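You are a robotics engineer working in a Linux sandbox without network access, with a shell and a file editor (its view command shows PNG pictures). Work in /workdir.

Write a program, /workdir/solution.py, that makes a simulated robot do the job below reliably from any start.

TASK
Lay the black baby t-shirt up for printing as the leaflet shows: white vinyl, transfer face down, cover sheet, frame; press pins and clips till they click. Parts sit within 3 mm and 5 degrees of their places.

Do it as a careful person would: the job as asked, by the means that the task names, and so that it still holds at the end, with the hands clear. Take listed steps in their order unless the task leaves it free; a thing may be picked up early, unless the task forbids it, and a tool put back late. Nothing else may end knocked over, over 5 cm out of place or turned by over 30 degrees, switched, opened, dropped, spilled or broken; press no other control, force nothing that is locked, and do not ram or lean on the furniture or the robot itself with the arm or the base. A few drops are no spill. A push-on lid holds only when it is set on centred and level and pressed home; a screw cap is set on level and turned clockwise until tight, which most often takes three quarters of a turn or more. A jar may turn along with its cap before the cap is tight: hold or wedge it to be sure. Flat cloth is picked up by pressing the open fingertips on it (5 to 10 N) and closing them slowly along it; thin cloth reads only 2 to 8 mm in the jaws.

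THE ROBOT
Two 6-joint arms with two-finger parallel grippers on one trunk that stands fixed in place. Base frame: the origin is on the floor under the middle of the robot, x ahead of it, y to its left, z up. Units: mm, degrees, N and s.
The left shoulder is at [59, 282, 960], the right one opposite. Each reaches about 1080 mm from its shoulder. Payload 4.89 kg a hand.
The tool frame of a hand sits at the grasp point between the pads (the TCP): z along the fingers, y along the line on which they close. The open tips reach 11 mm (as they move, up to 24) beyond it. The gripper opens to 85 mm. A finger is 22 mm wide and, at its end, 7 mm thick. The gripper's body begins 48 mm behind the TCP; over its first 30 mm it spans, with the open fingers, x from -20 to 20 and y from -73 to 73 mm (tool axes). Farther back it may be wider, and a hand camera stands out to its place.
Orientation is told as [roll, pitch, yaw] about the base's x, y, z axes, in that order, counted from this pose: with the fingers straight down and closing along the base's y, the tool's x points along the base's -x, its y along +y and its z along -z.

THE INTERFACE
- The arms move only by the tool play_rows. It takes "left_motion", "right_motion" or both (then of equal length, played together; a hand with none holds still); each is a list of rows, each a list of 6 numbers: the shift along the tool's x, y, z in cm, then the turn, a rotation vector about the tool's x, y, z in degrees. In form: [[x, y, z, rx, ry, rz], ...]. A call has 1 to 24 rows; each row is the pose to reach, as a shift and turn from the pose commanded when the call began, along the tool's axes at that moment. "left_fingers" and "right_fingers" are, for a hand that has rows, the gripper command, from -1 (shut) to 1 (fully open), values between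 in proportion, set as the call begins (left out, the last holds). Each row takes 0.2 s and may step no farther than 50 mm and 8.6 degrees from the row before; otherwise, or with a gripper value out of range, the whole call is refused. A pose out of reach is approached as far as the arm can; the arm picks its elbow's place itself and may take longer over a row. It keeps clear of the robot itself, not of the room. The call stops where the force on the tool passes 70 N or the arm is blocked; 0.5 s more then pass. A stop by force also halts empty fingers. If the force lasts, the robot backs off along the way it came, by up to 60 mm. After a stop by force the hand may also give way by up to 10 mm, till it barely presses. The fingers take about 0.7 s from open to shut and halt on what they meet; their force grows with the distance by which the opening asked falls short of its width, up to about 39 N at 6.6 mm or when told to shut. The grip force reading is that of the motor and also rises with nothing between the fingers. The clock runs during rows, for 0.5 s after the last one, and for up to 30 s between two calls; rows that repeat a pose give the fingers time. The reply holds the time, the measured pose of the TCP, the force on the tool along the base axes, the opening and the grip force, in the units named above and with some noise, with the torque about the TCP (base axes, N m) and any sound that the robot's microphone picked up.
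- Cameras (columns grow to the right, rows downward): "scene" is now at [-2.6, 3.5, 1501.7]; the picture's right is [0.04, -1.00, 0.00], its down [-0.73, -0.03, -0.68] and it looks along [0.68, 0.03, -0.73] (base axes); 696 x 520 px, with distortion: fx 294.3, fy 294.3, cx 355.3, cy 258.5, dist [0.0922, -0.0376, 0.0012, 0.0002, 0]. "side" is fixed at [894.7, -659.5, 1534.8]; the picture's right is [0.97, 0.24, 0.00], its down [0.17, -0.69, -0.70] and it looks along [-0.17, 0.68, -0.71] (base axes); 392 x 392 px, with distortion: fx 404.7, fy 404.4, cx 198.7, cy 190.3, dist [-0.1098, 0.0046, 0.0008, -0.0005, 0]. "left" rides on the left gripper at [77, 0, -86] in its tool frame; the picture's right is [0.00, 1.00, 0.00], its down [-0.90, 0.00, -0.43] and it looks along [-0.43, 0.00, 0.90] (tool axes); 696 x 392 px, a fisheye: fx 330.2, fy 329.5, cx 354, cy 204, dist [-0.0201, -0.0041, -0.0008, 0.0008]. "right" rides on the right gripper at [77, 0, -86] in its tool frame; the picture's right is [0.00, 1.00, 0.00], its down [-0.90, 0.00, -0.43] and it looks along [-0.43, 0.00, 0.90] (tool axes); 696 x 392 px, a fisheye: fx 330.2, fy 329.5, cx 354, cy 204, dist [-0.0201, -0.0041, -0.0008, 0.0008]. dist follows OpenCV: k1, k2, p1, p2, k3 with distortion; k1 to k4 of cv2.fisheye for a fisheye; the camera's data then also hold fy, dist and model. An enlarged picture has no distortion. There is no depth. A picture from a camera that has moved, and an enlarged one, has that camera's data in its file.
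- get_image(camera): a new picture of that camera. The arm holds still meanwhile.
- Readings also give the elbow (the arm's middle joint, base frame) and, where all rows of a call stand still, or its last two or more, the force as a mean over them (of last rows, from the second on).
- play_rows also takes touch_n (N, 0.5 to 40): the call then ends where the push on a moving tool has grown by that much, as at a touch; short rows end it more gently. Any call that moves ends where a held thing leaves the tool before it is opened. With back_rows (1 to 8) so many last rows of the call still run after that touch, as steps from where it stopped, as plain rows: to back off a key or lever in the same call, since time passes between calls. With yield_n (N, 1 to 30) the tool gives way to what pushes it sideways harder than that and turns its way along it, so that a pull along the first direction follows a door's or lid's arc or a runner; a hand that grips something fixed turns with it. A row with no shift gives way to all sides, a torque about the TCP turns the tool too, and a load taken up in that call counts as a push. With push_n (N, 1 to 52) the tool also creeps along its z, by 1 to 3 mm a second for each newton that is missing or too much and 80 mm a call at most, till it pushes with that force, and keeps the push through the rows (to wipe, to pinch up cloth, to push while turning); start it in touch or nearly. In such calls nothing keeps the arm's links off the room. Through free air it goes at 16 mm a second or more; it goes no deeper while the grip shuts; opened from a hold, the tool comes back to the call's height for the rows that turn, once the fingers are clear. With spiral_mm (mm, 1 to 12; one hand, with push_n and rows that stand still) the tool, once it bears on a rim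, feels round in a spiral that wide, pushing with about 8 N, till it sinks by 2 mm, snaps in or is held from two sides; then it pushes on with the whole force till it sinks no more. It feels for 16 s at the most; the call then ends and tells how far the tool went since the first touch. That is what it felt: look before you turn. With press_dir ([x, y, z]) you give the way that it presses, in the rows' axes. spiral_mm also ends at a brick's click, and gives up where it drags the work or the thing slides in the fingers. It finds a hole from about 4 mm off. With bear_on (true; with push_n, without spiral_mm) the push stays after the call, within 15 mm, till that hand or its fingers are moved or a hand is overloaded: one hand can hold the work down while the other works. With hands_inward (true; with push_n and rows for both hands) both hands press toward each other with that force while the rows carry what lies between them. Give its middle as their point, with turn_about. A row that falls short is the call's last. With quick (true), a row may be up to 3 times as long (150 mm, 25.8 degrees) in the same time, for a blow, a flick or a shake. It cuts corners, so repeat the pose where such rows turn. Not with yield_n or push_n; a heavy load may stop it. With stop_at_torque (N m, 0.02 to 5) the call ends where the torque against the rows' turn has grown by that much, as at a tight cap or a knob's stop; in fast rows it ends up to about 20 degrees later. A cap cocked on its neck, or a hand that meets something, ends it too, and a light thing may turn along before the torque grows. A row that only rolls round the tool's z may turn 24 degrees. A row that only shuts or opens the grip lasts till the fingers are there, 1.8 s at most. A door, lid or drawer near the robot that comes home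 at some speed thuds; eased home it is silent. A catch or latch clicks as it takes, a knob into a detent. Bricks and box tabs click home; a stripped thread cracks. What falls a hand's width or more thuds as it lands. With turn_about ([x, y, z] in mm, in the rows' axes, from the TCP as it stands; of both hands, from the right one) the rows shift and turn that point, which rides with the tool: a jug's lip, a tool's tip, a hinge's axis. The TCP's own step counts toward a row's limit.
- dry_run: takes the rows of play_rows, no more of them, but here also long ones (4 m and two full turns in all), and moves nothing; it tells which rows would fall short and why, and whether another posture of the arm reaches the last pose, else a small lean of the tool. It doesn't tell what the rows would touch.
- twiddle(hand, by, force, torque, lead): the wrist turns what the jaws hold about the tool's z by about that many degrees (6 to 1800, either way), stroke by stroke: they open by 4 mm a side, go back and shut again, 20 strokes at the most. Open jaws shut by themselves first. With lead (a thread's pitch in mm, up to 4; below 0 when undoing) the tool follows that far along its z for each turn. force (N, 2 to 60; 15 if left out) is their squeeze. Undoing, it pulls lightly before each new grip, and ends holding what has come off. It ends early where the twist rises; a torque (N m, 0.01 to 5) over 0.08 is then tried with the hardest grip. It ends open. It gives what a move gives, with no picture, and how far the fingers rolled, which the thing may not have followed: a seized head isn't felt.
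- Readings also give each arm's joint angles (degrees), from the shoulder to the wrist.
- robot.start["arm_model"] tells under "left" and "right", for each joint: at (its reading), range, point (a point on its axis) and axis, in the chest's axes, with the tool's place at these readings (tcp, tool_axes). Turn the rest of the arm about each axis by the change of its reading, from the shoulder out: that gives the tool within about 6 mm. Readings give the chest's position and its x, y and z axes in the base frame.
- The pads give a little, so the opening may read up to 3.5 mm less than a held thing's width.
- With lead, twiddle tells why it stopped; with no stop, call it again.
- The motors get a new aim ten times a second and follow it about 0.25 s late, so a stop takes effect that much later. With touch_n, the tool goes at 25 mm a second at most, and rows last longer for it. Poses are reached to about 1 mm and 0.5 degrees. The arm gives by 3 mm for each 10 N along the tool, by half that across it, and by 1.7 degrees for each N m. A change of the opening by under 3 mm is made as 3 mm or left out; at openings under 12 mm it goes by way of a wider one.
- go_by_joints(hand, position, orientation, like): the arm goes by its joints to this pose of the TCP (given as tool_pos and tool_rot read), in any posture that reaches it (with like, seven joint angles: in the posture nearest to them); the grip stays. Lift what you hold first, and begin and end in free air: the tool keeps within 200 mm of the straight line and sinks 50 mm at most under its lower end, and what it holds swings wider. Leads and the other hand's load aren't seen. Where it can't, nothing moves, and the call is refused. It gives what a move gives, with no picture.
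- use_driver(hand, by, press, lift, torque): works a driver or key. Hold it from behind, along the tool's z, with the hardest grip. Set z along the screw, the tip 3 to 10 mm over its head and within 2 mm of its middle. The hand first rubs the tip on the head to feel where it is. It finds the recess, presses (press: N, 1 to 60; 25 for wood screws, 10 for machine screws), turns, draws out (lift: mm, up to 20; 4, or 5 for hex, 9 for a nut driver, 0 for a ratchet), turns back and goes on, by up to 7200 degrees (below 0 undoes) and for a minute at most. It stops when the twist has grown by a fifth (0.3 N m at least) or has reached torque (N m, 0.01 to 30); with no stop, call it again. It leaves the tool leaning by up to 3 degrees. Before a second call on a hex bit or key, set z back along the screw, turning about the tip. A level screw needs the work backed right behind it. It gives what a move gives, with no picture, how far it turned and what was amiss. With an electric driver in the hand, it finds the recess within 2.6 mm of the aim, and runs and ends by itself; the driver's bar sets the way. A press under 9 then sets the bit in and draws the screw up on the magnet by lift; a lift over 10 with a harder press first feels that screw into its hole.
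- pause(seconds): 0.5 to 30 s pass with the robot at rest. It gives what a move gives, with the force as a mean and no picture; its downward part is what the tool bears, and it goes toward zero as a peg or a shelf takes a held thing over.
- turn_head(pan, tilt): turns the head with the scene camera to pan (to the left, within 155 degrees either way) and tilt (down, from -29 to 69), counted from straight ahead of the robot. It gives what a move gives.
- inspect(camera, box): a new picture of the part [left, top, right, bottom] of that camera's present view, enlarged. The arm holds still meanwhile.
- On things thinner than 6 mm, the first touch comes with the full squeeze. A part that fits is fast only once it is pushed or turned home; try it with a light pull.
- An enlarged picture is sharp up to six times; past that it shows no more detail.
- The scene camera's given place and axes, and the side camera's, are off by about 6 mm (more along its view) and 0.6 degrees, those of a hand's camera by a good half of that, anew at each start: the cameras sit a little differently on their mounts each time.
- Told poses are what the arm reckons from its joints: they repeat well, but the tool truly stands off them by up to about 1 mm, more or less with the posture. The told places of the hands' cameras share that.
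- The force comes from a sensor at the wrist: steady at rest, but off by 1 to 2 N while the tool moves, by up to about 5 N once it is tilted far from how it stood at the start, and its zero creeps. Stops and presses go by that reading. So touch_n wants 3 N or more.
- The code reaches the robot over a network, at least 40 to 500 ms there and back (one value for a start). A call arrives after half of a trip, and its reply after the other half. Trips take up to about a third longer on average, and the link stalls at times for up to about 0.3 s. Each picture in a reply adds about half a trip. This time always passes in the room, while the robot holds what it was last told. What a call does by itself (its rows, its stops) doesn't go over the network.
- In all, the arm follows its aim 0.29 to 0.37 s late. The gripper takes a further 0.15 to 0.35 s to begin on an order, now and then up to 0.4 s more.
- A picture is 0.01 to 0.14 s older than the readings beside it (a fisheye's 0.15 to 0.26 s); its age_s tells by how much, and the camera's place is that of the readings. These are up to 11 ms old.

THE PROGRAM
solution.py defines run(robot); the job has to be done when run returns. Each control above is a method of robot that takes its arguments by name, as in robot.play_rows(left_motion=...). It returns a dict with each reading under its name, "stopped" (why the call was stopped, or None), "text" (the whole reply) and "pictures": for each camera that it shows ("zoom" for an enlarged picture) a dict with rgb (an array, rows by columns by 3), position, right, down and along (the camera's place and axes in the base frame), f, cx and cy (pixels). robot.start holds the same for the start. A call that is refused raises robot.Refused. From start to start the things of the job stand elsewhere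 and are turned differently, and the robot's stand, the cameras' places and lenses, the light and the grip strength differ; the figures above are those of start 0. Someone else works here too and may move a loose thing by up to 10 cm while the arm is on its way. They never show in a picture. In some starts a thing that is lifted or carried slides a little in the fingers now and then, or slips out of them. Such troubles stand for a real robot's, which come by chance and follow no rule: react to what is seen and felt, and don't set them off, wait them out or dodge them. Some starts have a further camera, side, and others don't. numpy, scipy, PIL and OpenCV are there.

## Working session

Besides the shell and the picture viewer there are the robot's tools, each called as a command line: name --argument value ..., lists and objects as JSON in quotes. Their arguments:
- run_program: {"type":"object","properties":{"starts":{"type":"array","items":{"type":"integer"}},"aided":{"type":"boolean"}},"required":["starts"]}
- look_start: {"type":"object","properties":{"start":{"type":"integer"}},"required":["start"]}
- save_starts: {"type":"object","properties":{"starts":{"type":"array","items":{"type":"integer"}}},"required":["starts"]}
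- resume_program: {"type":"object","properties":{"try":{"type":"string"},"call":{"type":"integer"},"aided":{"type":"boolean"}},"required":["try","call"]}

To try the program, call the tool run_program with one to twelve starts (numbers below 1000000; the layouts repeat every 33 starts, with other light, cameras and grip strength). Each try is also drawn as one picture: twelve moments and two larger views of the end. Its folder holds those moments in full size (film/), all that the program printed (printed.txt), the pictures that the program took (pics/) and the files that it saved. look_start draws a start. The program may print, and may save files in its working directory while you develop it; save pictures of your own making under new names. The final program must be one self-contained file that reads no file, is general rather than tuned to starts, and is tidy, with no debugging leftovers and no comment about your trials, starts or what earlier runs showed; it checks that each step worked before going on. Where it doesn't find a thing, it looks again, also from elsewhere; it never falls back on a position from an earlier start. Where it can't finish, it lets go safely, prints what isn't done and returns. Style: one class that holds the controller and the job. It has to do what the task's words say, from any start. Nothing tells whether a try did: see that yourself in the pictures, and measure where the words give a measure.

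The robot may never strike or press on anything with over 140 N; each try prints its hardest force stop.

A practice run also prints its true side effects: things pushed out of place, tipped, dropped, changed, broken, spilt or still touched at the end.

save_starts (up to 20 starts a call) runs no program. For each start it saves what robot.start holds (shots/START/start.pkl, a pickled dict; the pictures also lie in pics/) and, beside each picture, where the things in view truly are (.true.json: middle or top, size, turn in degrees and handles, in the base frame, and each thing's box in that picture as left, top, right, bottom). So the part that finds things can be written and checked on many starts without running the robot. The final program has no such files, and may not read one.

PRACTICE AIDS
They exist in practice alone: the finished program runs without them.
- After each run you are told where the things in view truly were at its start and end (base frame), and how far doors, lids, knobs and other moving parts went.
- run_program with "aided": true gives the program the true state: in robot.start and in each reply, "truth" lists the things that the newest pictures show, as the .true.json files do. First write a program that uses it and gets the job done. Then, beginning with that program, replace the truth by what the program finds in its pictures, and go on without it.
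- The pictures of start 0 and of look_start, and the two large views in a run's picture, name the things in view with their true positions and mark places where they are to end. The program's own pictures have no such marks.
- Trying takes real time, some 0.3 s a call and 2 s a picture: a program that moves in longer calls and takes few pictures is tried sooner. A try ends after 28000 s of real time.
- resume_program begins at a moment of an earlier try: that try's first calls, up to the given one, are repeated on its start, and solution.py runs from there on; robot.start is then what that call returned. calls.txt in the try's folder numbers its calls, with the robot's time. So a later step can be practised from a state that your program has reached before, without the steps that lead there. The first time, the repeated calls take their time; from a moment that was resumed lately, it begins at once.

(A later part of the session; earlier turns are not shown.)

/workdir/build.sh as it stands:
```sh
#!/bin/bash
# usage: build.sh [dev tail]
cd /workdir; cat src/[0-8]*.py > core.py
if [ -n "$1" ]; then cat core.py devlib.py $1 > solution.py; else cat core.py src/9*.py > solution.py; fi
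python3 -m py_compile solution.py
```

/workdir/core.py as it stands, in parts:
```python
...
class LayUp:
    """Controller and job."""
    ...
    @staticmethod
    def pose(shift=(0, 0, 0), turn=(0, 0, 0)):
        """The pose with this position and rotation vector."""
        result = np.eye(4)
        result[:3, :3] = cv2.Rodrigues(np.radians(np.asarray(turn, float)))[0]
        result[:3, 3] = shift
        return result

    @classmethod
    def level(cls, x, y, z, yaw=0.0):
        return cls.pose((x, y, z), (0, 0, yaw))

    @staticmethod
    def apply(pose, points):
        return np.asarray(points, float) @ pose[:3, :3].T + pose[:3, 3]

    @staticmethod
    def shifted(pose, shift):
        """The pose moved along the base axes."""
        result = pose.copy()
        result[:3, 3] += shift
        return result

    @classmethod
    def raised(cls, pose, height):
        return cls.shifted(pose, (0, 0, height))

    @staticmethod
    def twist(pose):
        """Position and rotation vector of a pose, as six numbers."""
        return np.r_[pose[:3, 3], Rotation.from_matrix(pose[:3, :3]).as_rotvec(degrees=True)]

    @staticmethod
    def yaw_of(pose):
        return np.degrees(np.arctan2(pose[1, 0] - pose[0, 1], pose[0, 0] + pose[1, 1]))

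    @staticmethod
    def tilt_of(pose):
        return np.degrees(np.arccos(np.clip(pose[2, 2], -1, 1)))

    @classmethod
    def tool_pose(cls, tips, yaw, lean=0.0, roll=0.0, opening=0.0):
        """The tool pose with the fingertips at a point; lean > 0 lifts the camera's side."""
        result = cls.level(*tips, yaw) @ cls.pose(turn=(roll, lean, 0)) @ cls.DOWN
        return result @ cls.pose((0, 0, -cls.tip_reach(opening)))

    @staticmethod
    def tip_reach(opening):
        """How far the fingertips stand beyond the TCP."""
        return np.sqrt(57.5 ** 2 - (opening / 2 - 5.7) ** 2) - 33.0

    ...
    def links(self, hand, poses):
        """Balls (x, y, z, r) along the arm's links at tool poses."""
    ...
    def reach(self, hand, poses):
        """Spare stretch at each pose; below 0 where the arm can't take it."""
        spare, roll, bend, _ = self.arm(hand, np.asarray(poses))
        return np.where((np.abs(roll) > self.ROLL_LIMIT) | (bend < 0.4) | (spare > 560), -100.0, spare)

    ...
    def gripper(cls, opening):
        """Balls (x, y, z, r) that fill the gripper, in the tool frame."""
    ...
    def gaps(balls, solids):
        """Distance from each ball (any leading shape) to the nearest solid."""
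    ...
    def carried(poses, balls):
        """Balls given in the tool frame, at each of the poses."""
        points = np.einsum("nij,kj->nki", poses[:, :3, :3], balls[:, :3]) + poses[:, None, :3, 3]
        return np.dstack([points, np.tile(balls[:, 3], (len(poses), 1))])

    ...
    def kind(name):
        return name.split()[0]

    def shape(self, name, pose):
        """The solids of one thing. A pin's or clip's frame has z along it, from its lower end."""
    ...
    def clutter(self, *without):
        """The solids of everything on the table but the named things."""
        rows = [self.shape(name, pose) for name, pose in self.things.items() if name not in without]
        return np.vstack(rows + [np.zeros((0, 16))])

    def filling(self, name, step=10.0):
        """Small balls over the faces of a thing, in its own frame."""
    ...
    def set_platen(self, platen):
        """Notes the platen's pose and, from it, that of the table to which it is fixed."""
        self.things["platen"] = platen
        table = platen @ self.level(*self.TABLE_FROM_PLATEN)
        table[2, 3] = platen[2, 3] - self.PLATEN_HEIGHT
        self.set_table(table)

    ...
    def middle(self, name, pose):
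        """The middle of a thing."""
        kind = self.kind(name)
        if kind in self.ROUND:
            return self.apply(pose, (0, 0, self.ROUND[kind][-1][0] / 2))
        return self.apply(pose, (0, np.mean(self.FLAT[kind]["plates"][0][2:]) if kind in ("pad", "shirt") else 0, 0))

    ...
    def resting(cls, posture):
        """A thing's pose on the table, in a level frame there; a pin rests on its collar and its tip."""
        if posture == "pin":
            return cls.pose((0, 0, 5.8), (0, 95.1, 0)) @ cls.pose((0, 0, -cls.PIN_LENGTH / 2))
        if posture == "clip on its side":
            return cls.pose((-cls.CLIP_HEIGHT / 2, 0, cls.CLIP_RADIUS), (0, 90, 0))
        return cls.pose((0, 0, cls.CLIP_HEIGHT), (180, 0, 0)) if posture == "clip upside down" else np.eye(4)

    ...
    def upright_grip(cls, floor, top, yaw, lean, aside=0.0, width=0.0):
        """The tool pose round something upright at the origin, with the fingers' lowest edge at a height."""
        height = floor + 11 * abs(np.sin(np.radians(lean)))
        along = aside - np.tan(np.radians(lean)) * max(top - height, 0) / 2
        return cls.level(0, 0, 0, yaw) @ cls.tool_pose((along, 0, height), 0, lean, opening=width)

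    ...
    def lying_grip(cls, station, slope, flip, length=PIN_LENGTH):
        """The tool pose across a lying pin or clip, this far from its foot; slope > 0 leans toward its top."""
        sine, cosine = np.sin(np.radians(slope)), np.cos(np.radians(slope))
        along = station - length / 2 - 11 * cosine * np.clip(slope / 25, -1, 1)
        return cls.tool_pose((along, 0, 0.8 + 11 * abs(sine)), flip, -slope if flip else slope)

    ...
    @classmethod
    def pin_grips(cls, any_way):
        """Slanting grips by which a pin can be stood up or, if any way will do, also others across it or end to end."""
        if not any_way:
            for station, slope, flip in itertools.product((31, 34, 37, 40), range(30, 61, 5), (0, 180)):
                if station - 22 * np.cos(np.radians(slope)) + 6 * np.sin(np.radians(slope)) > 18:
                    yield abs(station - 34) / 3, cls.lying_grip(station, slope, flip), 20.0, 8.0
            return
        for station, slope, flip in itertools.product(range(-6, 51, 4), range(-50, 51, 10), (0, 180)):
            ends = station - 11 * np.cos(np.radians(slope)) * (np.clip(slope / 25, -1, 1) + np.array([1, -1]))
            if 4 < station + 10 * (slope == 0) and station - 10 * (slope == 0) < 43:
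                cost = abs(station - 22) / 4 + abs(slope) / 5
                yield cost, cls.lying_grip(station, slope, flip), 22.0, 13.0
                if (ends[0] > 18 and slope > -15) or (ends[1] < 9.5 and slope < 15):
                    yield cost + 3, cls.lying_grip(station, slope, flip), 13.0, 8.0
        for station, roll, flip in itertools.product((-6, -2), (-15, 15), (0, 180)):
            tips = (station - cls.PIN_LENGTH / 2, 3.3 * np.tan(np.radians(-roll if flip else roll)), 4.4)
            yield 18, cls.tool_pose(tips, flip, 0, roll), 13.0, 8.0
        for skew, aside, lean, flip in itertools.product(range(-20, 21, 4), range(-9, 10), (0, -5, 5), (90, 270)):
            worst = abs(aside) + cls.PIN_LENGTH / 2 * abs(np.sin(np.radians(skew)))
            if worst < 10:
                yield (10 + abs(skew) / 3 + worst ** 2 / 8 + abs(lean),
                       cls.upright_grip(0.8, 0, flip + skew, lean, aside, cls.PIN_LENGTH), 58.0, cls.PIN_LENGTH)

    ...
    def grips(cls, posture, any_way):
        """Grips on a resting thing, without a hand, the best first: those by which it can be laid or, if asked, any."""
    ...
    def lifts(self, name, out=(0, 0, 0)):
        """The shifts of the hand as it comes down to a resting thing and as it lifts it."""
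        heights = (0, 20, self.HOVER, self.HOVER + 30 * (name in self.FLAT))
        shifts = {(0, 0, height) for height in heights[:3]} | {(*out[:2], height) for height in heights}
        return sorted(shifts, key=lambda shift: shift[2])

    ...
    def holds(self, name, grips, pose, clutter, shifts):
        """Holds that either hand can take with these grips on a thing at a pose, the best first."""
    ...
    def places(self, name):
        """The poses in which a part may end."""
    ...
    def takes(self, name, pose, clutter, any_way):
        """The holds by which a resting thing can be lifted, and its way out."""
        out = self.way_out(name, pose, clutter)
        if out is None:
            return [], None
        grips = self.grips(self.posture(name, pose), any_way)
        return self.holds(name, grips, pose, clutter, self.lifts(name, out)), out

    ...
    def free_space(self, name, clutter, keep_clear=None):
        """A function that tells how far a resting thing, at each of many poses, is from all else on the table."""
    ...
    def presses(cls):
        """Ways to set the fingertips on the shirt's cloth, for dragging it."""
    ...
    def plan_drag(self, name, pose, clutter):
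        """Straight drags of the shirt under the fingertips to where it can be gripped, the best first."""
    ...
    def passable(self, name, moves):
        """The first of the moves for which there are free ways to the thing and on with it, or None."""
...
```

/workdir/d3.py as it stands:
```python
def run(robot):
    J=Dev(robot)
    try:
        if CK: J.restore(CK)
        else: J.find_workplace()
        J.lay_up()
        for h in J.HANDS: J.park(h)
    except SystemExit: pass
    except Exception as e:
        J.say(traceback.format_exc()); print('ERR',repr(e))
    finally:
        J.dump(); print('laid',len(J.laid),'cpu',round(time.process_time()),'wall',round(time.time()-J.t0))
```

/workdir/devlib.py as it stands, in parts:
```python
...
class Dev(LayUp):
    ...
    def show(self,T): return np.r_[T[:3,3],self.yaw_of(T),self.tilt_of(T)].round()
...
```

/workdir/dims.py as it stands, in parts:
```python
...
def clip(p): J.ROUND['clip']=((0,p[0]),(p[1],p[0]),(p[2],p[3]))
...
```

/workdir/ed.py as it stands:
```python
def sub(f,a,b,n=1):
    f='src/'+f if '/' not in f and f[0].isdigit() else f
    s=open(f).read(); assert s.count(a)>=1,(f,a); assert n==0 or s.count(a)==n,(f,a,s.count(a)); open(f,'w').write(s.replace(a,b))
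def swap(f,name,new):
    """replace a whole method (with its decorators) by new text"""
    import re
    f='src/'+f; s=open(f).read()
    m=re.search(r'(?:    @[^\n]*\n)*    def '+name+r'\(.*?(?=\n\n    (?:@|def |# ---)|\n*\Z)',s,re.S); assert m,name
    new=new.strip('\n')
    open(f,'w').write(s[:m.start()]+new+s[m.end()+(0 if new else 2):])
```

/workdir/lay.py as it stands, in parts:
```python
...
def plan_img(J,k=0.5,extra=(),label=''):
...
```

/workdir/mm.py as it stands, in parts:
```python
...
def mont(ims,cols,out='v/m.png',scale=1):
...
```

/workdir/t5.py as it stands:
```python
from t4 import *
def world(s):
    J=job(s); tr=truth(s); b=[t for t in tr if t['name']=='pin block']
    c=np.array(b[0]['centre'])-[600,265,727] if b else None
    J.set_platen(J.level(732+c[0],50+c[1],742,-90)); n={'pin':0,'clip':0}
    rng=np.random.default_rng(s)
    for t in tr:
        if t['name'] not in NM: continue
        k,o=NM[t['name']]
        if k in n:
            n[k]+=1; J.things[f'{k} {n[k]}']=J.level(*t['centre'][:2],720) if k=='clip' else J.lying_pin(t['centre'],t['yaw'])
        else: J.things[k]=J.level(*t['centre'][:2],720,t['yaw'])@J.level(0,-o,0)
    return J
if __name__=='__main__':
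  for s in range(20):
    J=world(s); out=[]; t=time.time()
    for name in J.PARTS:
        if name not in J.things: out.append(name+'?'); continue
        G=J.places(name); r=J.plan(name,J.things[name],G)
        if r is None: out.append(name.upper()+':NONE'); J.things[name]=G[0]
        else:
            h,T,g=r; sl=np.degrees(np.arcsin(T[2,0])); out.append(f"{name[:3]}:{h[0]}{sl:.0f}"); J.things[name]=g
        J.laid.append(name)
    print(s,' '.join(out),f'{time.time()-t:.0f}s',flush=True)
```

```bash
cd /workdir; cat lay.py; (python3 t6.py 20 21 22 23 24 25 > /tmp/a.txt 2>&1 &  python3 t6.py 26 27 28 29 30 31 > /tmp/b.txt 2>&1; wait); cat /tmp/a.txt /tmp/b.txt | cut -c1-330
```

```text
from t5 import *
COL={'pad':(200,60,40),'shirt':(30,30,30),'vinyl':(130,170,220),'transfer':(240,240,240),'cover':(140,90,50),'frame':(20,60,200),'pin':(120,120,120),'clip':(255,0,0),'block':(200,150,60),'platen':(90,90,100)}
def plan_img(J,k=0.5,extra=(),label=''):
    W,H=int(760*k),int(640*k); im=np.full((H,W,3),(225,200,160),np.uint8); c=J.table[:3,3]
    def px(p): return np.int32(np.c_[W/2-(p[:,1]-c[1])*k, H/2-(p[:,0]-c[0])*k]*16)
    def solid(r,col,fill=True):
        cs=(np.array(list(itertools.product((-1,1),repeat=3)))*r[12:15])@r[:9].reshape(3,3).T+r[9:12]
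        h=cv2.convexHull(px(cs))
        if fill: cv2.fillConvexPoly(im,h,col,cv2.LINE_AA,4)
        else: cv2.polylines(im,[h],True,col,1,cv2.LINE_AA,4)
    for r in J.furniture: solid(r,(170,170,170))
    for n,p in J.things.items():
        for i,r in enumerate(J.shape(n,p)):
            kind=J.kind(n); tab=kind in J.FLAT and r[14]>8
            solid(r,(0,200,0) if tab else COL[kind])
    for n,p in extra:
        for r in J.shape(n,p): solid(r,(255,0,255),False)
    cv2.putText(im,label,(4,16),0,.55,(0,0,0),1,cv2.LINE_AA)
    return im
if __name__=='__main__':
    ims=[]
    for s in range(20):
        J=world(s); ims.append(plan_img(J,label=f'{s}: {J.table[0,3]-108:.0f},{J.table[1,3]:.0f}'))
    mont(ims,5)
Traceback (most recent call last):
  File "/workdir/t6.py", line 28, in <module>
    t=time.time(); ok,out=simulate(world(s),ims,str(s)); print(s,'OK' if ok else 'FAIL',' '.join(out),f'{time.time()-t:.0f}s',flush=True)
                                   ~~~~~^^^
  File "/workdir/t5.py", line 11, in world
    n[k]+=1; J.things[f'{k} {n[k]}']=J.level(*t['centre'][:2],720) if k=='clip' else J.lying_pin(t['centre'],t['yaw'])
                                                                                     ^^^^^^^^^^^
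AttributeError: 'LayUp' object has no attribute 'lying_pin'. Did you mean: 'lying_grip'?
Traceback (most recent call last):
  File "/workdir/t6.py", line 28, in <module>
    t=time.time(); ok,out=simulate(world(s),ims,str(s)); print(s,'OK' if ok else 'FAIL',' '.join(out),f'{time.time()-t:.0f}s',flush=True)
                                   ~~~~~^^^
  File "/workdir/t5.py", line 11, in world
    n[k]+=1; J.things[f'{k} {n[k]}']=J.level(*t['centre'][:2],720) if k=='clip' else J.lying_pin(t['centre'],t['yaw'])
                                                                                     ^^^^^^^^^^^
AttributeError: 'LayUp' object has no attribute 'lying_pin'. Did you mean: 'lying_grip'?
```

```bash
cd /workdir; sed -i "s/J.lying_pin(t\['centre'\],t\['yaw'\])/J.level(*t['centre'][:2],720,t['yaw'])@J.resting('pin')/" t5.py; sed -n 1,22p t5.py; export OMP_NUM_THREADS=1 OPENBLAS_NUM_THREADS=1; (python3 t6.py 20 21 22 23 24 25 > /tmp/a.txt 2>&1 &  python3 t6.py 26 27 28 29 30 31 > /tmp/b.txt 2>&1; wait); cat /tmp/a.txt /tmp/b.txt | cut -c1-330
```

```text
from t4 import *
def world(s):
    J=job(s); tr=truth(s); b=[t for t in tr if t['name']=='pin block']
    c=np.array(b[0]['centre'])-[600,265,727] if b else None
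    J.set_platen(J.level(732+c[0],50+c[1],742,-90)); n={'pin':0,'clip':0}
    rng=np.random.default_rng(s)
    for t in tr:
        if t['name'] not in NM: continue
        k,o=NM[t['name']]
        if k in n:
            n[k]+=1; J.things[f'{k} {n[k]}']=J.level(*t['centre'][:2],720) if k=='clip' else J.level(*t['centre'][:2],720,t['yaw'])@J.resting('pin')
        else: J.things[k]=J.level(*t['centre'][:2],720,t['yaw'])@J.level(0,-o,0)
    return J
if __name__=='__main__':
  for s in range(20):
    J=world(s); out=[]; t=time.time()
    for name in J.PARTS:
        if name not in J.things: out.append(name+'?'); continue
        G=J.places(name); r=J.plan(name,J.things[name],G)
        if r is None: out.append(name.upper()+':NONE'); J.things[name]=G[0]
        else:
            h,T,g=r; sl=np.degrees(np.arcsin(T[2,0])); out.append(f"{name[:3]}:{h[0]}{sl:.0f}"); J.things[name]=g
20 OK pad:shift:l0/w3/c1 shirt:shift:l8/w36/c39(6s) 17s
21 FAIL PIN 1:NONE pin 2:lay:r40/w8/c20 8s
22 OK pad:shift:l-16/w26/c14 pin 1:shift:l-20/w13/c5 pin 2:shift:l-0/w13/c8 shirt:drag:l-36/w0/c7 shirt:drag:l0/w0/c1 clip 1:lay:l0/w16/c20/out2 21s
23 OK pin 2:shift:l-0/w8/c22/out6 shirt:shift:l-16/w3/c12(6s) 17s
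24 FAIL PIN 1:NONE pin 2:shift:r-0/w8/c20 shirt:drag:l36/w0/c6 shirt:drag:l0/w0/c1 clip 3:lay:r-10/w16/c21/out4 16s
25 OK pad:shift:l0/w26/c10/out6 pin 1:lay:r50/w8/c22/out18 shirt:drag:l48/w0/c15 17s
26 FAIL PIN 1:NONE SHIRT:NONE clip 4:lay:r-10/w16/c21/out2 15s
27 FAIL pad:shift:l0/w3/c1/out8 pin 1:shift:l-0/w13/c3 PIN 2:NONE shirt:drag:l36/w0/c22 shirt:shift:l-8/w36/c14(6s) 20s
28 FAIL hem pin 2:shift:r0/w13/c5 hem clip 3:shift:r0/w16/c1 shirt:drag:r-36/w0/c12 shirt:drag:l0/w0/c3 shirt:shift:l8/w36/c26(7s) CLIP 2:NONE 25s
29 OK shirt:drag:l36/w0/c14 shirt:drag:l-24/w0/c5 shirt:shift:l0/w3/c6(6s) clip 1:lay:l-10/w16/c26/out6 20s
30 OK pad:lay:r32/w3/c19 pin 1:shift:l-0/w13/c2 shirt:drag:l48/w0/c25 shirt:shift:l8/w3/c7(6s) 16s
31 OK pin 2:shift:l-0/w13/c3/out6 shirt:drag:l36/w0/c5 shirt:shift:l48/w36/c23(7s) 21s
```

```bash
cd /workdir; python3 - <<'EOF'
s=open('t5.py').read()
s=s.replace("""    c=np.array(b[0]['centre'])-[600,265,727] if b else None
""","""    c=np.array(b[0]['centre'])-[600,265,727] if s!=28 else np.array([50,-150,0])
""")
open('t5.py','w').write(s)
EOF
cat > t18.py <<'EOF'
from lay import *
ims=[]
for s in range(20,32):
    J=world(s); ims.append(plan_img(J,label=f'{s}: {J.table[0,3]-108:.0f},{J.table[1,3]:.0f}'))
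mont(ims,4)
import collections
P=collections.defaultdict(list)
for s in range(32):
    J=world(s)
    for n,p in J.things.items(): P[J.kind(n)].append(np.r_[J.middle(n,p)[:2]-J.table[:2,3],J.yaw_of(p)])
for k,v in P.items(): v=np.array(v); print(k,len(v),v.min(0).round(),v.max(0).round())
print(np.array(P['shirt']).round().tolist())
EOF
python3 t18.py
```

```text
platen 32 [-108.   -0.  -90.] [-108.    0.  -90.]
pad 32 [-133.  153. -177.] [-37. 259. 171.]
shirt 32 [  75.  206. -167.] [180. 266. 174.]
vinyl 32 [ -65. -243. -100.] [ -35. -183.  -83.]
transfer 32 [  88. -240.  -98.] [ 100. -209.  -87.]
cover 32 [-229. -242. -100.] [-181. -174.   81.]
frame 32 [  46.  -21. -100.] [95. 27. 89.]
pin 64 [-294. -100. -178.] [ 19. 335. 180.]
clip 128 [-290. -230.    0.] [ 27. 331.   0.]
block 32 [-240.  155.  -95.] [-230.  215.  -90.]
[[137.0, 247.0, -165.0], [178.0, 243.0, -39.0], [125.0, 260.0, 140.0], [105.0, 251.0, -118.0], [110.0, 218.0, 5.0], [158.0, 242.0, 126.0], [115.0, 218.0, -94.0], [118.0, 249.0, -43.0], [164.0, 221.0, 101.0], [106.0, 213.0, -88.0], [75.0, 233.0, -93.0], [130.0, 235.0, -93.0], [100.0, 215.0, -93.0], [85.0, 206.0, -90.0], [99.0, 257.0, 129.0], [134.0, 249.0, -84.0], [109.0, 210.0, 90.0], [157.0, 247.0, -146.0], [88.0, 244.0, -92.0], [83.0, 213.0, -88.0], [180.0, 225.0, 102.0], [111.0, 242.0, -167.0], [121.0, 210.0, -86.0], [122.0, 231.0, 174.0], [110.0, 239.0, -88.0], [117.0, 241.0, 154.0], [177.0, 245.0, 16.0], [143.0, 223.0, 19.0], [86.0, 226.0, -86.0], [164.0, 230.0, -20.0], [170.0, 266.0, 157.0], [153.0, 219.0, -23.0]]
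```

View /workdir/v/m.png

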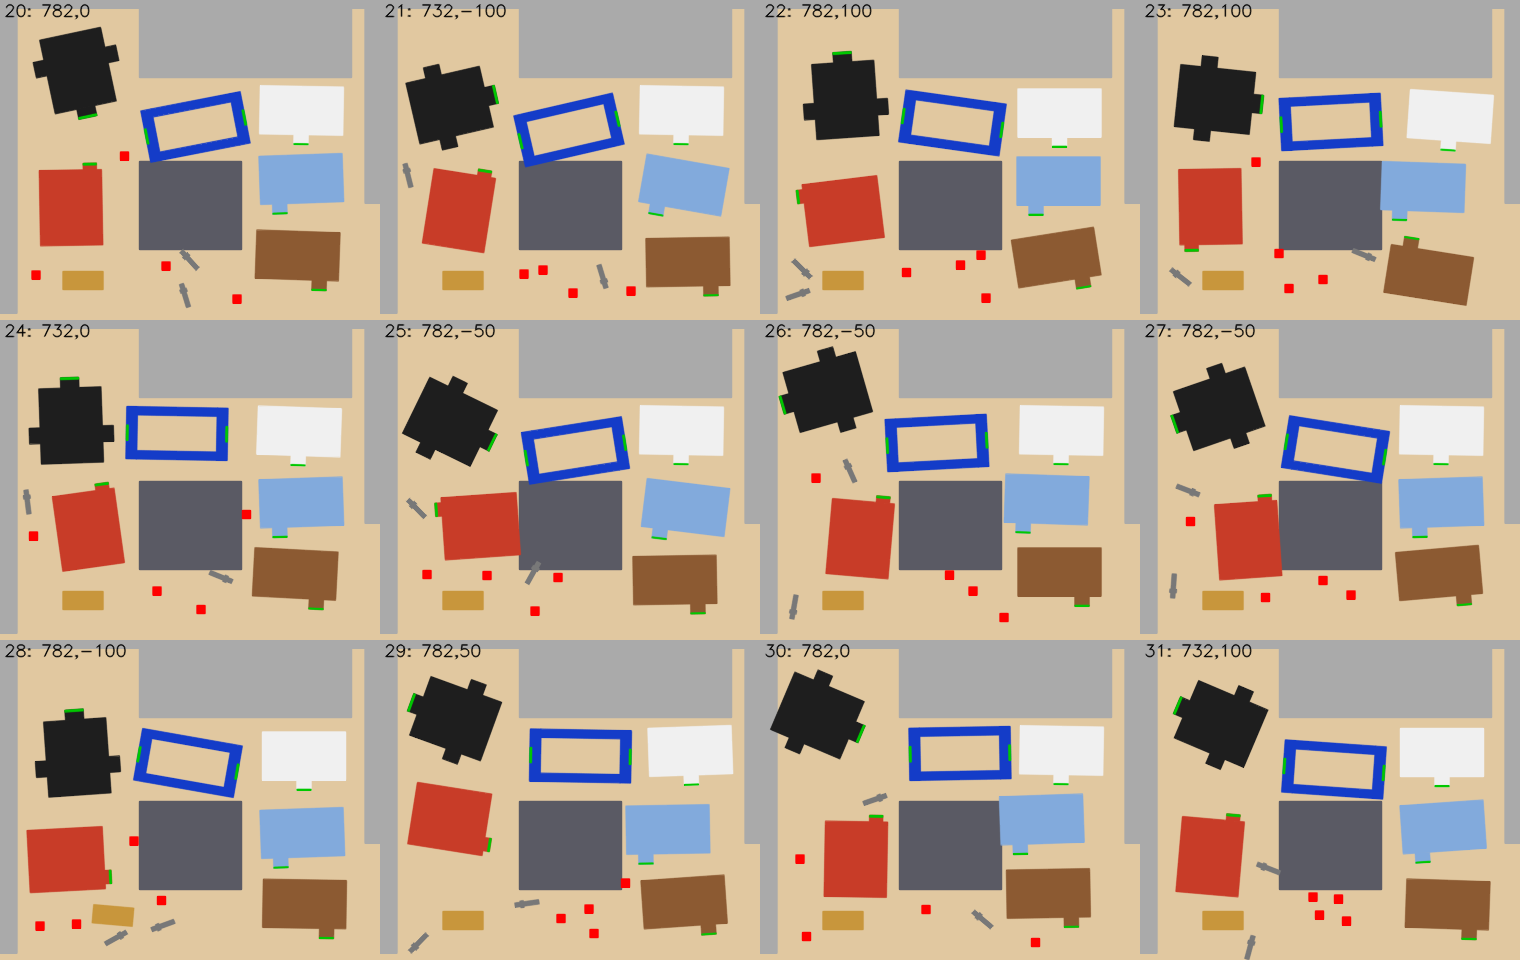

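```bash
cd /workdir; cat > t19.py <<'EOF'
# coverage of takes for one small part, anywhere along the table's edges
from lay import *
kind=sys.argv[1]; rng=np.random.default_rng(int(sys.argv[2])); N=int(sys.argv[3]); bad=[]; tight=0
t=time.time()
for i in range(N):
    J=job(0); px,py=rng.choice([732,782]),rng.choice([-100,-50,0,50,100]); J.set_platen(J.level(px,py,742,-90))
    J.things['block']=J.table@J.level(-240,215,0,-90); J.things['pad']=J.places('pad')[0]; J.laid=['pad']
    if kind=='clip':
        for n in J.FLAT: J.things[n]=J.places(n)[0]
        J.laid=list(J.FLAT)
    name=kind+' 1'
    while True:
        zone=sys.argv[4] if len(sys.argv)>4 else 'wall'
        x,y={'wall':(rng.uniform(-290,120),rng.uniform(285,340)),'any':(rng.uniform(-295,160),rng.uniform(-340,340)),'block':(rng.uniform(-295,-180),rng.uniform(130,300))}[zone]
        yaw=rng.uniform(-180,180); pose=J.table@J.level(x,y,0,yaw)@J.resting(kind)
        balls=J.carried(pose[None],J.filling(name,5))
        if J.gaps(balls,np.vstack([J.furniture,J.clutter()])).min()>2 and np.abs(balls[0,:,1]-J.table[1,3]).max()<347: break
    J.things[name]=pose
    for m in J.MARGINS:
        J.margin=m; holds,out=J.takes(name,pose,J.clutter(name),True)
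        if holds: break
        tight+=1
    else: bad.append((px,py,round(x),round(y),round(yaw),out is None))
print(kind,len(bad),'of',N,'tight',tight-2*len(bad),round(time.time()-t),'s'); print(' '.join(str(tuple(int(v) for v in b)) for b in sorted(bad,key=lambda b:b[3])[:40]))
EOF
cat > e1.py <<'EOF'
from ed import *
P='60_plan.py'
swap(P,'pin_grips','''
    @classmethod
    def pin_grips(cls, any_way):
        """Slanting grips by which a pin can be stood up or, if any way will do, also others."""
        if not any_way:
            for station, slope, flip in itertools.product((31, 34, 37, 40), range(30, 61, 5), (0, 180)):
                if station - 22 * np.cos(np.radians(slope)) + 6 * np.sin(np.radians(slope)) > 18:
                    yield abs(station - 34) / 3, cls.lying_grip(station, slope, flip), 20.0, 8.0
            return
        for station, slope, flip in itertools.product(range(-6, 51, 4), range(-50, 51, 10), (0, 180)):
            ends = station - 11 * np.cos(np.radians(slope)) * (np.clip(slope / 25, -1, 1) + np.array([1, -1]))
            if 4 < station + 10 * (slope == 0) and station - 10 * (slope == 0) < 43:
                cost = abs(station - 22) / 4 + abs(slope) / 5
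                yield cost, cls.lying_grip(station, slope, flip), 22.0, 13.0
                if (ends[0] > 18 and slope > -15) or (ends[1] < 9.5 and slope < 15):
                    yield cost + 3, cls.lying_grip(station, slope, flip), 13.0, 8.0
        for station, roll, flip in itertools.product((-6, -2), (-15, 15), (0, 180)):
            tips = (station - cls.PIN_LENGTH / 2, 3.3 * np.tan(np.radians(-roll if flip else roll)), 4.4)
            yield 18, cls.tool_pose(tips, flip, 0, roll), 13.0, 8.0
        yield from cls.endwise_grips()

    @classmethod
    def endwise_grips(cls):
        """Grips on a lying pin from end to end; the nearer an end comes to its pad's edge, the dearer."""
        ends = cls.apply(cls.resting("pin"), [(0, 0, 0), (0, 0, cls.PIN_LENGTH)])
        for skew, aside, lean, flip in itertools.product(range(-20, 21, 4), range(-10, 11), range(-30, 31, 5), (90, 270)):
            grip = cls.upright_grip(0.8, 0, flip + skew, lean, aside, cls.PIN_LENGTH)
            across, _, along = cls.apply(np.linalg.inv(grip), ends).T
            worst, depth = np.abs(across).max(), cls.tip_reach(cls.PIN_LENGTH) - along.max()
            if worst < 10 and depth > 1:
                cost = 10 + abs(skew) / 3 + worst ** 2 / 8 + abs(lean) / 5 + 5 * max(2.9 - depth, 0)
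                yield cost, grip, 58.0, cls.PIN_LENGTH
''')
EOF
export OMP_NUM_THREADS=1 OPENBLAS_NUM_THREADS=1; python3 t19.py pin 0 100 & python3 t19.py clip 0 60; wait; python3 e1.py; ./build.sh d3.py; python3 t19.py pin 0 100;  python3 -c "
from core import *
print(len(LayUp.grips('pin',True)))"
```

```text
pin 32 of 100 tight 5 18 s
(732, 0, 100, 287, 28, 0) (782, 50, 105, 289, -157, 0) (782, 50, 92, 291, 131, 0) (782, 100, 89, 300, 84, 0) (782, -50, 90, 308, -149, 0) (782, 0, 115, 308, 53, 0) (782, 50, 90, 309, 178, 0) (782, 0, 77, 310, 140, 0) (782, 50, -113, 313, 3, 0) (782, 0, -210, 314, -178, 0) (732, -50, -166, 315, 175, 0) (782, -50, -156, 316, -174, 0) (782, 50, 111, 317, 28, 0) (782, 50, 112, 317, 47, 0) (732, 0, -205, 319, -176, 0) (732, -50, 48, 320, -35, 0) (732, 0, 48, 322, 116, 0) (732, 50, 56, 322, -40, 0) (732, -100, 2, 324, 27, 0) (732, -50, -195, 326, 7, 0) (782, -100, 27, 327, -63, 0) (782, 0, 52, 327, 142, 0) (732, -100, 84, 328, 85, 0) (732, 0, 12, 329, 154, 0) (782, -50, 71, 330, 130, 0) (732, -100, 27, 330, 28, 0) (782, 0, 118, 332, -153, 0) (782, -100, 70, 334, 38, 0) (782, 0, -32, 334, 12, 0) (782, -50, 4, 335, -8, 0) (732, 100, -116, 339, -9, 0) (732, -100, -158, 339, 165, 0)
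clip 9 of 60 tight 1 19 s
(782, -50, 95, 290, 119, 0) (732, 0, 101, 312, -14, 0) (782, -100, 93, 323, 76, 0) (782, -100, 105, 329, 149, 0) (782, 0, 93, 330, -117, 0) (782, 50, 84, 330, -37, 0) (732, -100, 109, 334, 152, 0) (732, 0, 19, 335, 96, 0) (732, 50, 103, 336, 61, 0)
pin 26 of 100 tight 2 24 s
(732, 0, 100, 287, 28, 0) (782, 50, 105, 289, -157, 0) (782, 50, 92, 291, 131, 0) (782, 100, 89, 300, 84, 0) (782, -50, 90, 308, -149, 0) (782, 0, 115, 308, 53, 0) (782, 50, 90, 309, 178, 0) (782, 0, 77, 310, 140, 0) (782, 50, 111, 317, 28, 0) (782, 50, 112, 317, 47, 0) (732, -50, 48, 320, -35, 0) (732, 0, 48, 322, 116, 0) (732, 50, 56, 322, -40, 0) (732, -100, 2, 324, 27, 0) (782, -100, 27, 327, -63, 0) (782, 0, 52, 327, 142, 0) (732, -100, 84, 328, 85, 0) (732, 0, 12, 329, 154, 0) (782, -50, 71, 330, 130, 0) (732, -100, 27, 330, 28, 0) (782, 0, 118, 332, -153, 0) (782, -100, 70, 334, 38, 0) (782, 0, -32, 334, 12, 0) (782, -50, 4, 335, -8, 0) (732, 100, -116, 339, -9, 0) (732, -100, -158, 339, 165, 0)
1702
```

```bash
cd /workdir; cat > t20.py <<'EOF'
from lay import *
def why(J,name,pose,grips,shifts):
    rows=[]
    for hand in J.HANDS:
        for op in {g.opening for g in grips}:
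            G=[g for g in grips if g.opening==op]; T0=pose@np.array([g.grip for g in G]); comp=[]
            for sh in shifts:
                T=T0+J.pose(sh)-np.eye(4); b=J.carried(T,J.gripper(op)); l=J.links(hand,T); bulky=J.gripper(op)[:,3]>5
                comp.append([J.reach(hand,T)-5,J.gaps(b,J.furniture).min(1)-2,J.gaps(l,J.furniture).min(1)-6,(l[...,2]-l[...,3]).min(1)-790,(b[:,bulky,2]-b[:,bulky,3]).min(1)-724,J.gaps(b,J.clutter(name)).min(1)])
            comp=np.min(comp,0)
            for i in np.argsort(-comp.min(0))[:1]: rows.append((comp[:,i].min(),hand,op,G[i].width,round(G[i].cost),comp[:,i].round(),T0[i][:3,2].round(2),T0[i][:3,0].round(2)))
    for r in sorted(rows,key=lambda r:-r[0])[:2]: print('    ',*r[1:])
if __name__=='__main__':
  for px,py,x,y,yaw in [(732,-100,2,324,27),(782,-100,27,327,-63),(732,0,12,329,154),(782,0,-32,334,12),(782,-50,4,335,-8),(732,100,-116,339,-9),(732,-100,-158,339,165),(732,0,100,287,28),(782,100,89,300,84)]:
    J=job(0); J.set_platen(J.level(px,py,742,-90)); pose=J.table@J.level(x,y,0,yaw)@J.resting('pin'); print(px,py,x,y,yaw,' reach grip/furn link/furn link/top bulky clutter')
    why(J,'pin 1',pose,J.grips('pin',True),J.lifts('pin 1'))
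EOF
python3 t20.py; export OMP_NUM_THREADS=1 OPENBLAS_NUM_THREADS=1; (python3 t6.py 21 24 > /tmp/a.txt 2>&1 &  python3 t6.py 26 27 28 > /tmp/b.txt 2>&1; wait); cat /tmp/a.txt /tmp/b.txt | cut -c1-330
```

```text
732 -100 2 324 27  reach grip/furn link/furn link/top bulky clutter
     right 22.0 13.0 12 [ 50.   0.  28.  16.  20. 200.] [ 0.57  0.29 -0.77] [-0.68 -0.35 -0.64]
     left 58.0 47.0 28 [ 40.  -3.   1.  53.  33. 200.] [-0.18  0.29 -0.94] [ 0.48 -0.81 -0.34]
782 -100 27 327 -63  reach grip/furn link/furn link/top bulky clutter
     left 13.0 8.0 10 [ -7.  -6.   0.  61.  33. 147.] [-0.08  0.15 -0.98] [ 0.45 -0.88 -0.17]
     left 22.0 13.0 7 [ -7.  -6.   0.  61.  33. 147.] [-0.08  0.15 -0.98] [ 0.45 -0.88 -0.17]
732 0 12 329 154  reach grip/furn link/furn link/top bulky clutter
     left 13.0 8.0 18 [108. -12.  -3.  60.  31. 200.] [ 0.11  0.23 -0.97] [ 0.9  -0.44 -0.  ]
     left 58.0 47.0 26 [146. -13. -10.  56.  34. 200.] [ 0.14  0.21 -0.97] [-0.54 -0.8  -0.26]
782 0 -32 334 12  reach grip/furn link/furn link/top bulky clutter
     left 58.0 47.0 33 [ 53.  -0.   1.  42.  31. 200.] [-0.14  0.48 -0.87] [ 0.24 -0.83 -0.5 ]
     left 13.0 8.0 18 [114. -23.  12.  60.  31. 200.] [-0.05  0.25 -0.97] [0.98 0.21 0.  ]
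782 -50 4 335 -8  reach grip/furn link/furn link/top bulky clutter
     left 58.0 47.0 35 [ 37.  -1.  -0.  48.  32. 200.] [-0.03  0.42 -0.91] [ 0.06 -0.9  -0.42]
     left 13.0 8.0 18 [ 90. -24.   2.  60.  31. 200.] [ 0.04  0.26 -0.97] [-0.99  0.14 -0.  ]
732 100 -116 339 -9  reach grip/furn link/furn link/top bulky clutter
     left 58.0 47.0 35 [241.  -5. -10.  48.  32. 200.] [-0.02  0.42 -0.91] [ 0.05 -0.91 -0.42]
     left 13.0 8.0 18 [286. -29.  -3.  60.  31. 200.] [ 0.04  0.26 -0.97] [-0.99  0.16 -0.  ]
732 -100 -158 339 165  reach grip/furn link/furn link/top bulky clutter
     right 58.0 47.0 33 [104.  -7.  33.  42.  31. 200.] [ 0.1   0.49 -0.87] [-0.17 -0.85 -0.5 ]
     left 58.0 47.0 29 [259. -11. -11.  48.  32. 200.] [ 0.11  0.41 -0.91] [-0.23 -0.88 -0.42]
732 0 100 287 28  reach grip/furn link/furn link/top bulky clutter
     left 22.0 13.0 6 [ -0.  -3.  -2.  61.  33. 165.] [-0.15 -0.08 -0.98] [-0.87 -0.46  0.17]
     left 13.0 8.0 18 [  1.  31.  -4.  60.  31. 144.] [-0.12  0.23 -0.97] [0.88 0.47 0.  ]
782 100 89 300 84  reach grip/furn link/furn link/top bulky clutter
     left 22.0 13.0 9 [-6. 43. -3. 28. 20. 81.] [ 0.07  0.64 -0.77] [-0.08 -0.76 -0.64]
     left 13.0 8.0 9 [ -5.  15.  -7.  62.  33. 134.] [ 0.  0. -1.] [-0.1  -0.99 -0.  ]
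21 OK pin 1:shift:l-30/w47/c33 pin 2:lay:l-35/w8/c19 10s
24 OK pin 1:shift:l-25/w47/c45 pin 2:shift:l0/w8/c20 shirt:drag:l36/w0/c6 shirt:drag:l0/w0/c1 clip 3:lay:r-10/w16/c21/out4 20s
26 FAIL pin 1:shift:r-20/w47/c29 SHIRT:NONE clip 4:lay:r-10/w16/c21/out2 17s
27 OK pad:shift:l0/w3/c1/out8 pin 1:shift:l-0/w13/c3 pin 2:shift:r-20/w47/c30 shirt:drag:l36/w0/c22 shirt:shift:l-8/w36/c14(6s) 23s
28 OK shirt:drag:l12/w0/c11 shirt:drag:l0/w0/c1 shirt:shift:l0/w3/c1(6s) clip 3:lay:l10/w16/c21/out2 19s
```

```bash
cd /workdir; cat > t21.py <<'EOF'
from t20 import *
J=world(26); rest={h:J.tool_pose((420,400*J.SIDE[h],1040),0) for h in J.HANDS}; J.tool=lambda h:rest[h]
for n in ('pad','pin 1','pin 2'): J.things[n]=J.places(n)[0]; J.laid.append(n)
name='shirt'; pose=J.things[name]
why(J,name,pose,J.presses(),J.lifts(name)[:3])
for m in J.MARGINS:
  J.margin=m
  for cl in (J.clutter(name),J.clutter(name,'clip 1','clip 2','clip 3','clip 4')):
    pr=J.holds(name,J.presses(),pose,np.vstack([cl,J.shape(name,pose)[-1:]]),J.lifts(name)[:3]); print(len(pr),[(h.hand,round(h.cost)) for h in pr[:5]])
    print(J.free_space(name,cl)(pose[None]))
    mv=J.plan_drag(name,pose,cl); print('moves',len(mv),[(m.goal[:2,3]-pose[:2,3]).round() for m in mv[:3]], J.passable(name,mv) is not None)
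EOF
python3 t21.py
```

```text
     left 0.0 0.0 16 [ -5.  59. -18.  46.  38.  46.] [ 0.5   0.3  -0.81] [0.69 0.42 0.59]
     left 44.0 0.0 8 [-25.  29. -28.  70.  44.  86.] [ 0.2   0.06 -0.98] [0.94 0.27 0.21]
0 []
[8.]
moves 0 [] False
0 []
[8.]
moves 0 [] False
0 []
[8.]
moves 0 [] False
0 []
[8.]
moves 0 [] False
```

```bash
cd /workdir; cat > t21.py <<'EOF'
from t20 import *
J=world(26); rest={h:J.tool_pose((420,400*J.SIDE[h],1040),0) for h in J.HANDS}; J.tool=lambda h:rest[h]
for n in ('pad','pin 1','pin 2'): J.things[n]=J.places(n)[0]; J.laid.append(n)
name='shirt'; pose=J.things[name]; print(show(pose), J.table[:3,3])
for label,pt in dict(now=(-42,-36,12),edge=(-50,-44,12),edge2=(-50,0,12),sleeve=(-73,0,2.5),rim=(-59,-53,2.5)).items():
    G=[J.Hold(0,None,J.level(*pt[:2],0,yaw)@J.upright_grip(pt[2],0,0,lean),0.0,0.0) for yaw in range(0,360,5) for lean in range(-66,67,3)]
    print(label,J.apply(pose,pt).round()); why(J,name,pose,G,J.lifts(name)[:3])
    T=pose@np.array([g.grip for g in G]); l=J.links('left',T); g=np.minimum(J.reach('left',T)-5,J.gaps(l,J.furniture).min(1)-6); i=g.argmax()
    per=np.array([J.gaps(l[i],J.furniture[k:k+1]) for k in range(len(J.furniture))]); k,b=np.unravel_index(per.argmin(),per.shape); print('     solid',k,'ball',b,l[i,b].round(),g[i].round())
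EOF
python3 t21.py
```

```text
[1071.86  177.6   720.     16.      0.  ] [890. -50. 720.]
now [1041.  131.  732.]
     left 0.0 0.0 0 [  1.  55. -18.  39.  34.  27.] [ 0.59  0.23 -0.78] [-0.73 -0.28 -0.63]
     right 0.0 0.0 0 [-47.  51. 120. -35.  -1.   1.] [ 0.69  0.42 -0.59] [-0.5  -0.3  -0.81]
     solid 0 ball 9 [558. 247. 831.  62.] -13.0
edge [1036.  122.  732.]
     left 0.0 0.0 0 [  2.  55. -11.  39.  34.  25.] [ 0.59  0.23 -0.78] [-0.73 -0.28 -0.63]
     right 0.0 0.0 0 [-38.  52. 125. -35.  -1.   1.] [ 0.69  0.42 -0.59] [-0.5  -0.3  -0.81]
     solid 0 ball 9 [562. 241. 868.  62.] -7.0
edge2 [1024.  164.  732.]
     left 0.0 0.0 0 [ 2. 67. -9. 41. 37. 42.] [ 0.51  0.37 -0.78] [0.63 0.46 0.63]
     right 0.0 0.0 0 [-48.  78. 141. -35.  -1.   6.] [ 0.69  0.42 -0.59] [-0.5  -0.3  -0.81]
     solid 0 ball 11 [651. 259. 950.  62.] -9.0
sleeve [1002.  157.  722.]
     left 0.0 0.0 0 [ 9. 75.  3. 31. 24. 12.] [ 0.47  0.41 -0.78] [-0.59 -0.51 -0.63]
     right 0.0 0.0 0 [-30.  85. 147. -30.  -4.  -0.] [ 0.63  0.46 -0.63] [-0.51 -0.37 -0.78]
     solid 0 ball 11 [643. 246. 956.  62.] 3.0
rim [1030.  110.  722.]
     left 0.0 0.0 0 [ 3. 52. -9. 30. 27. 21.] [ 0.59  0.23 -0.78] [0.73 0.28 0.63]
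     right 0.0 0.0 0 [-30.  50. 126. -31.  -4.  -3.] [ 0.67  0.4  -0.63] [-0.54 -0.32 -0.78]
     solid 0 ball 9 [561. 236. 880.  62.] -5.0
```

```bash
cd /workdir; ls; wc -l src/*; cat build.sh; cat ed.py
```

```text
__pycache__
base0.py
build.sh
cal0.py
cal1.py
ck.py
col.py
core.py
d0.pkl
d1.py
d2.py
d3.py
d4.py
d5.py
d6.py
d7.py
devlib.py
dims.py
e1.py
ed.py
final_v1.py
geo.py
lay.py
le0.pkl
lg.sh
mm.py
mont.py
off.py
ok.py
pics
runs
shots
sl.py
solution.py
src
src_bak1
src_bak2
src_bak3
src_bak4
src_bak5
start0
strip.py
t1.py
t10.py
t11.py
t12.py
t13.py
t14.py
t15.py
t16.py
t17.py
t18.py
t19.py
t2.py
t20.py
t21.py
t3.py
t4.py
t5.py
t6.py
t7.py
t8.py
t9.py
truths.py
v
   114 src/00_head.py
    76 src/10_math.py
   173 src/20_body.py
   186 src/30_move.py
   316 src/40_see.py
   148 src/50_find.py
   345 src/55_spot.py
   416 src/60_plan.py
   496 src/70_skills.py
     4 src/90_run.py
  2274 total
#!/bin/bash
# usage: build.sh [dev tail]
cd /workdir; cat src/[0-8]*.py > core.py
if [ -n "$1" ]; then cat core.py devlib.py $1 > solution.py; else cat core.py src/9*.py > solution.py; fi
python3 -m py_compile solution.py
def sub(f,a,b,n=1):
    f='src/'+f if '/' not in f and f[0].isdigit() else f
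    s=open(f).read(); assert s.count(a)>=1,(f,a); assert n==0 or s.count(a)==n,(f,a,s.count(a)); open(f,'w').write(s.replace(a,b))
def swap(f,name,new):
    """replace a whole method (with its decorators) by new text"""
    import re
    f='src/'+f; s=open(f).read()
    m=re.search(r'(?:    @[^\n]*\n)*    def '+name+r'\(.*?(?=\n\n    (?:@|def |# ---)|\n*\Z)',s,re.S); assert m,name
    new=new.strip('\n')
    open(f,'w').write(s[:m.start()]+new+s[m.end()+(0 if new else 2):])
```

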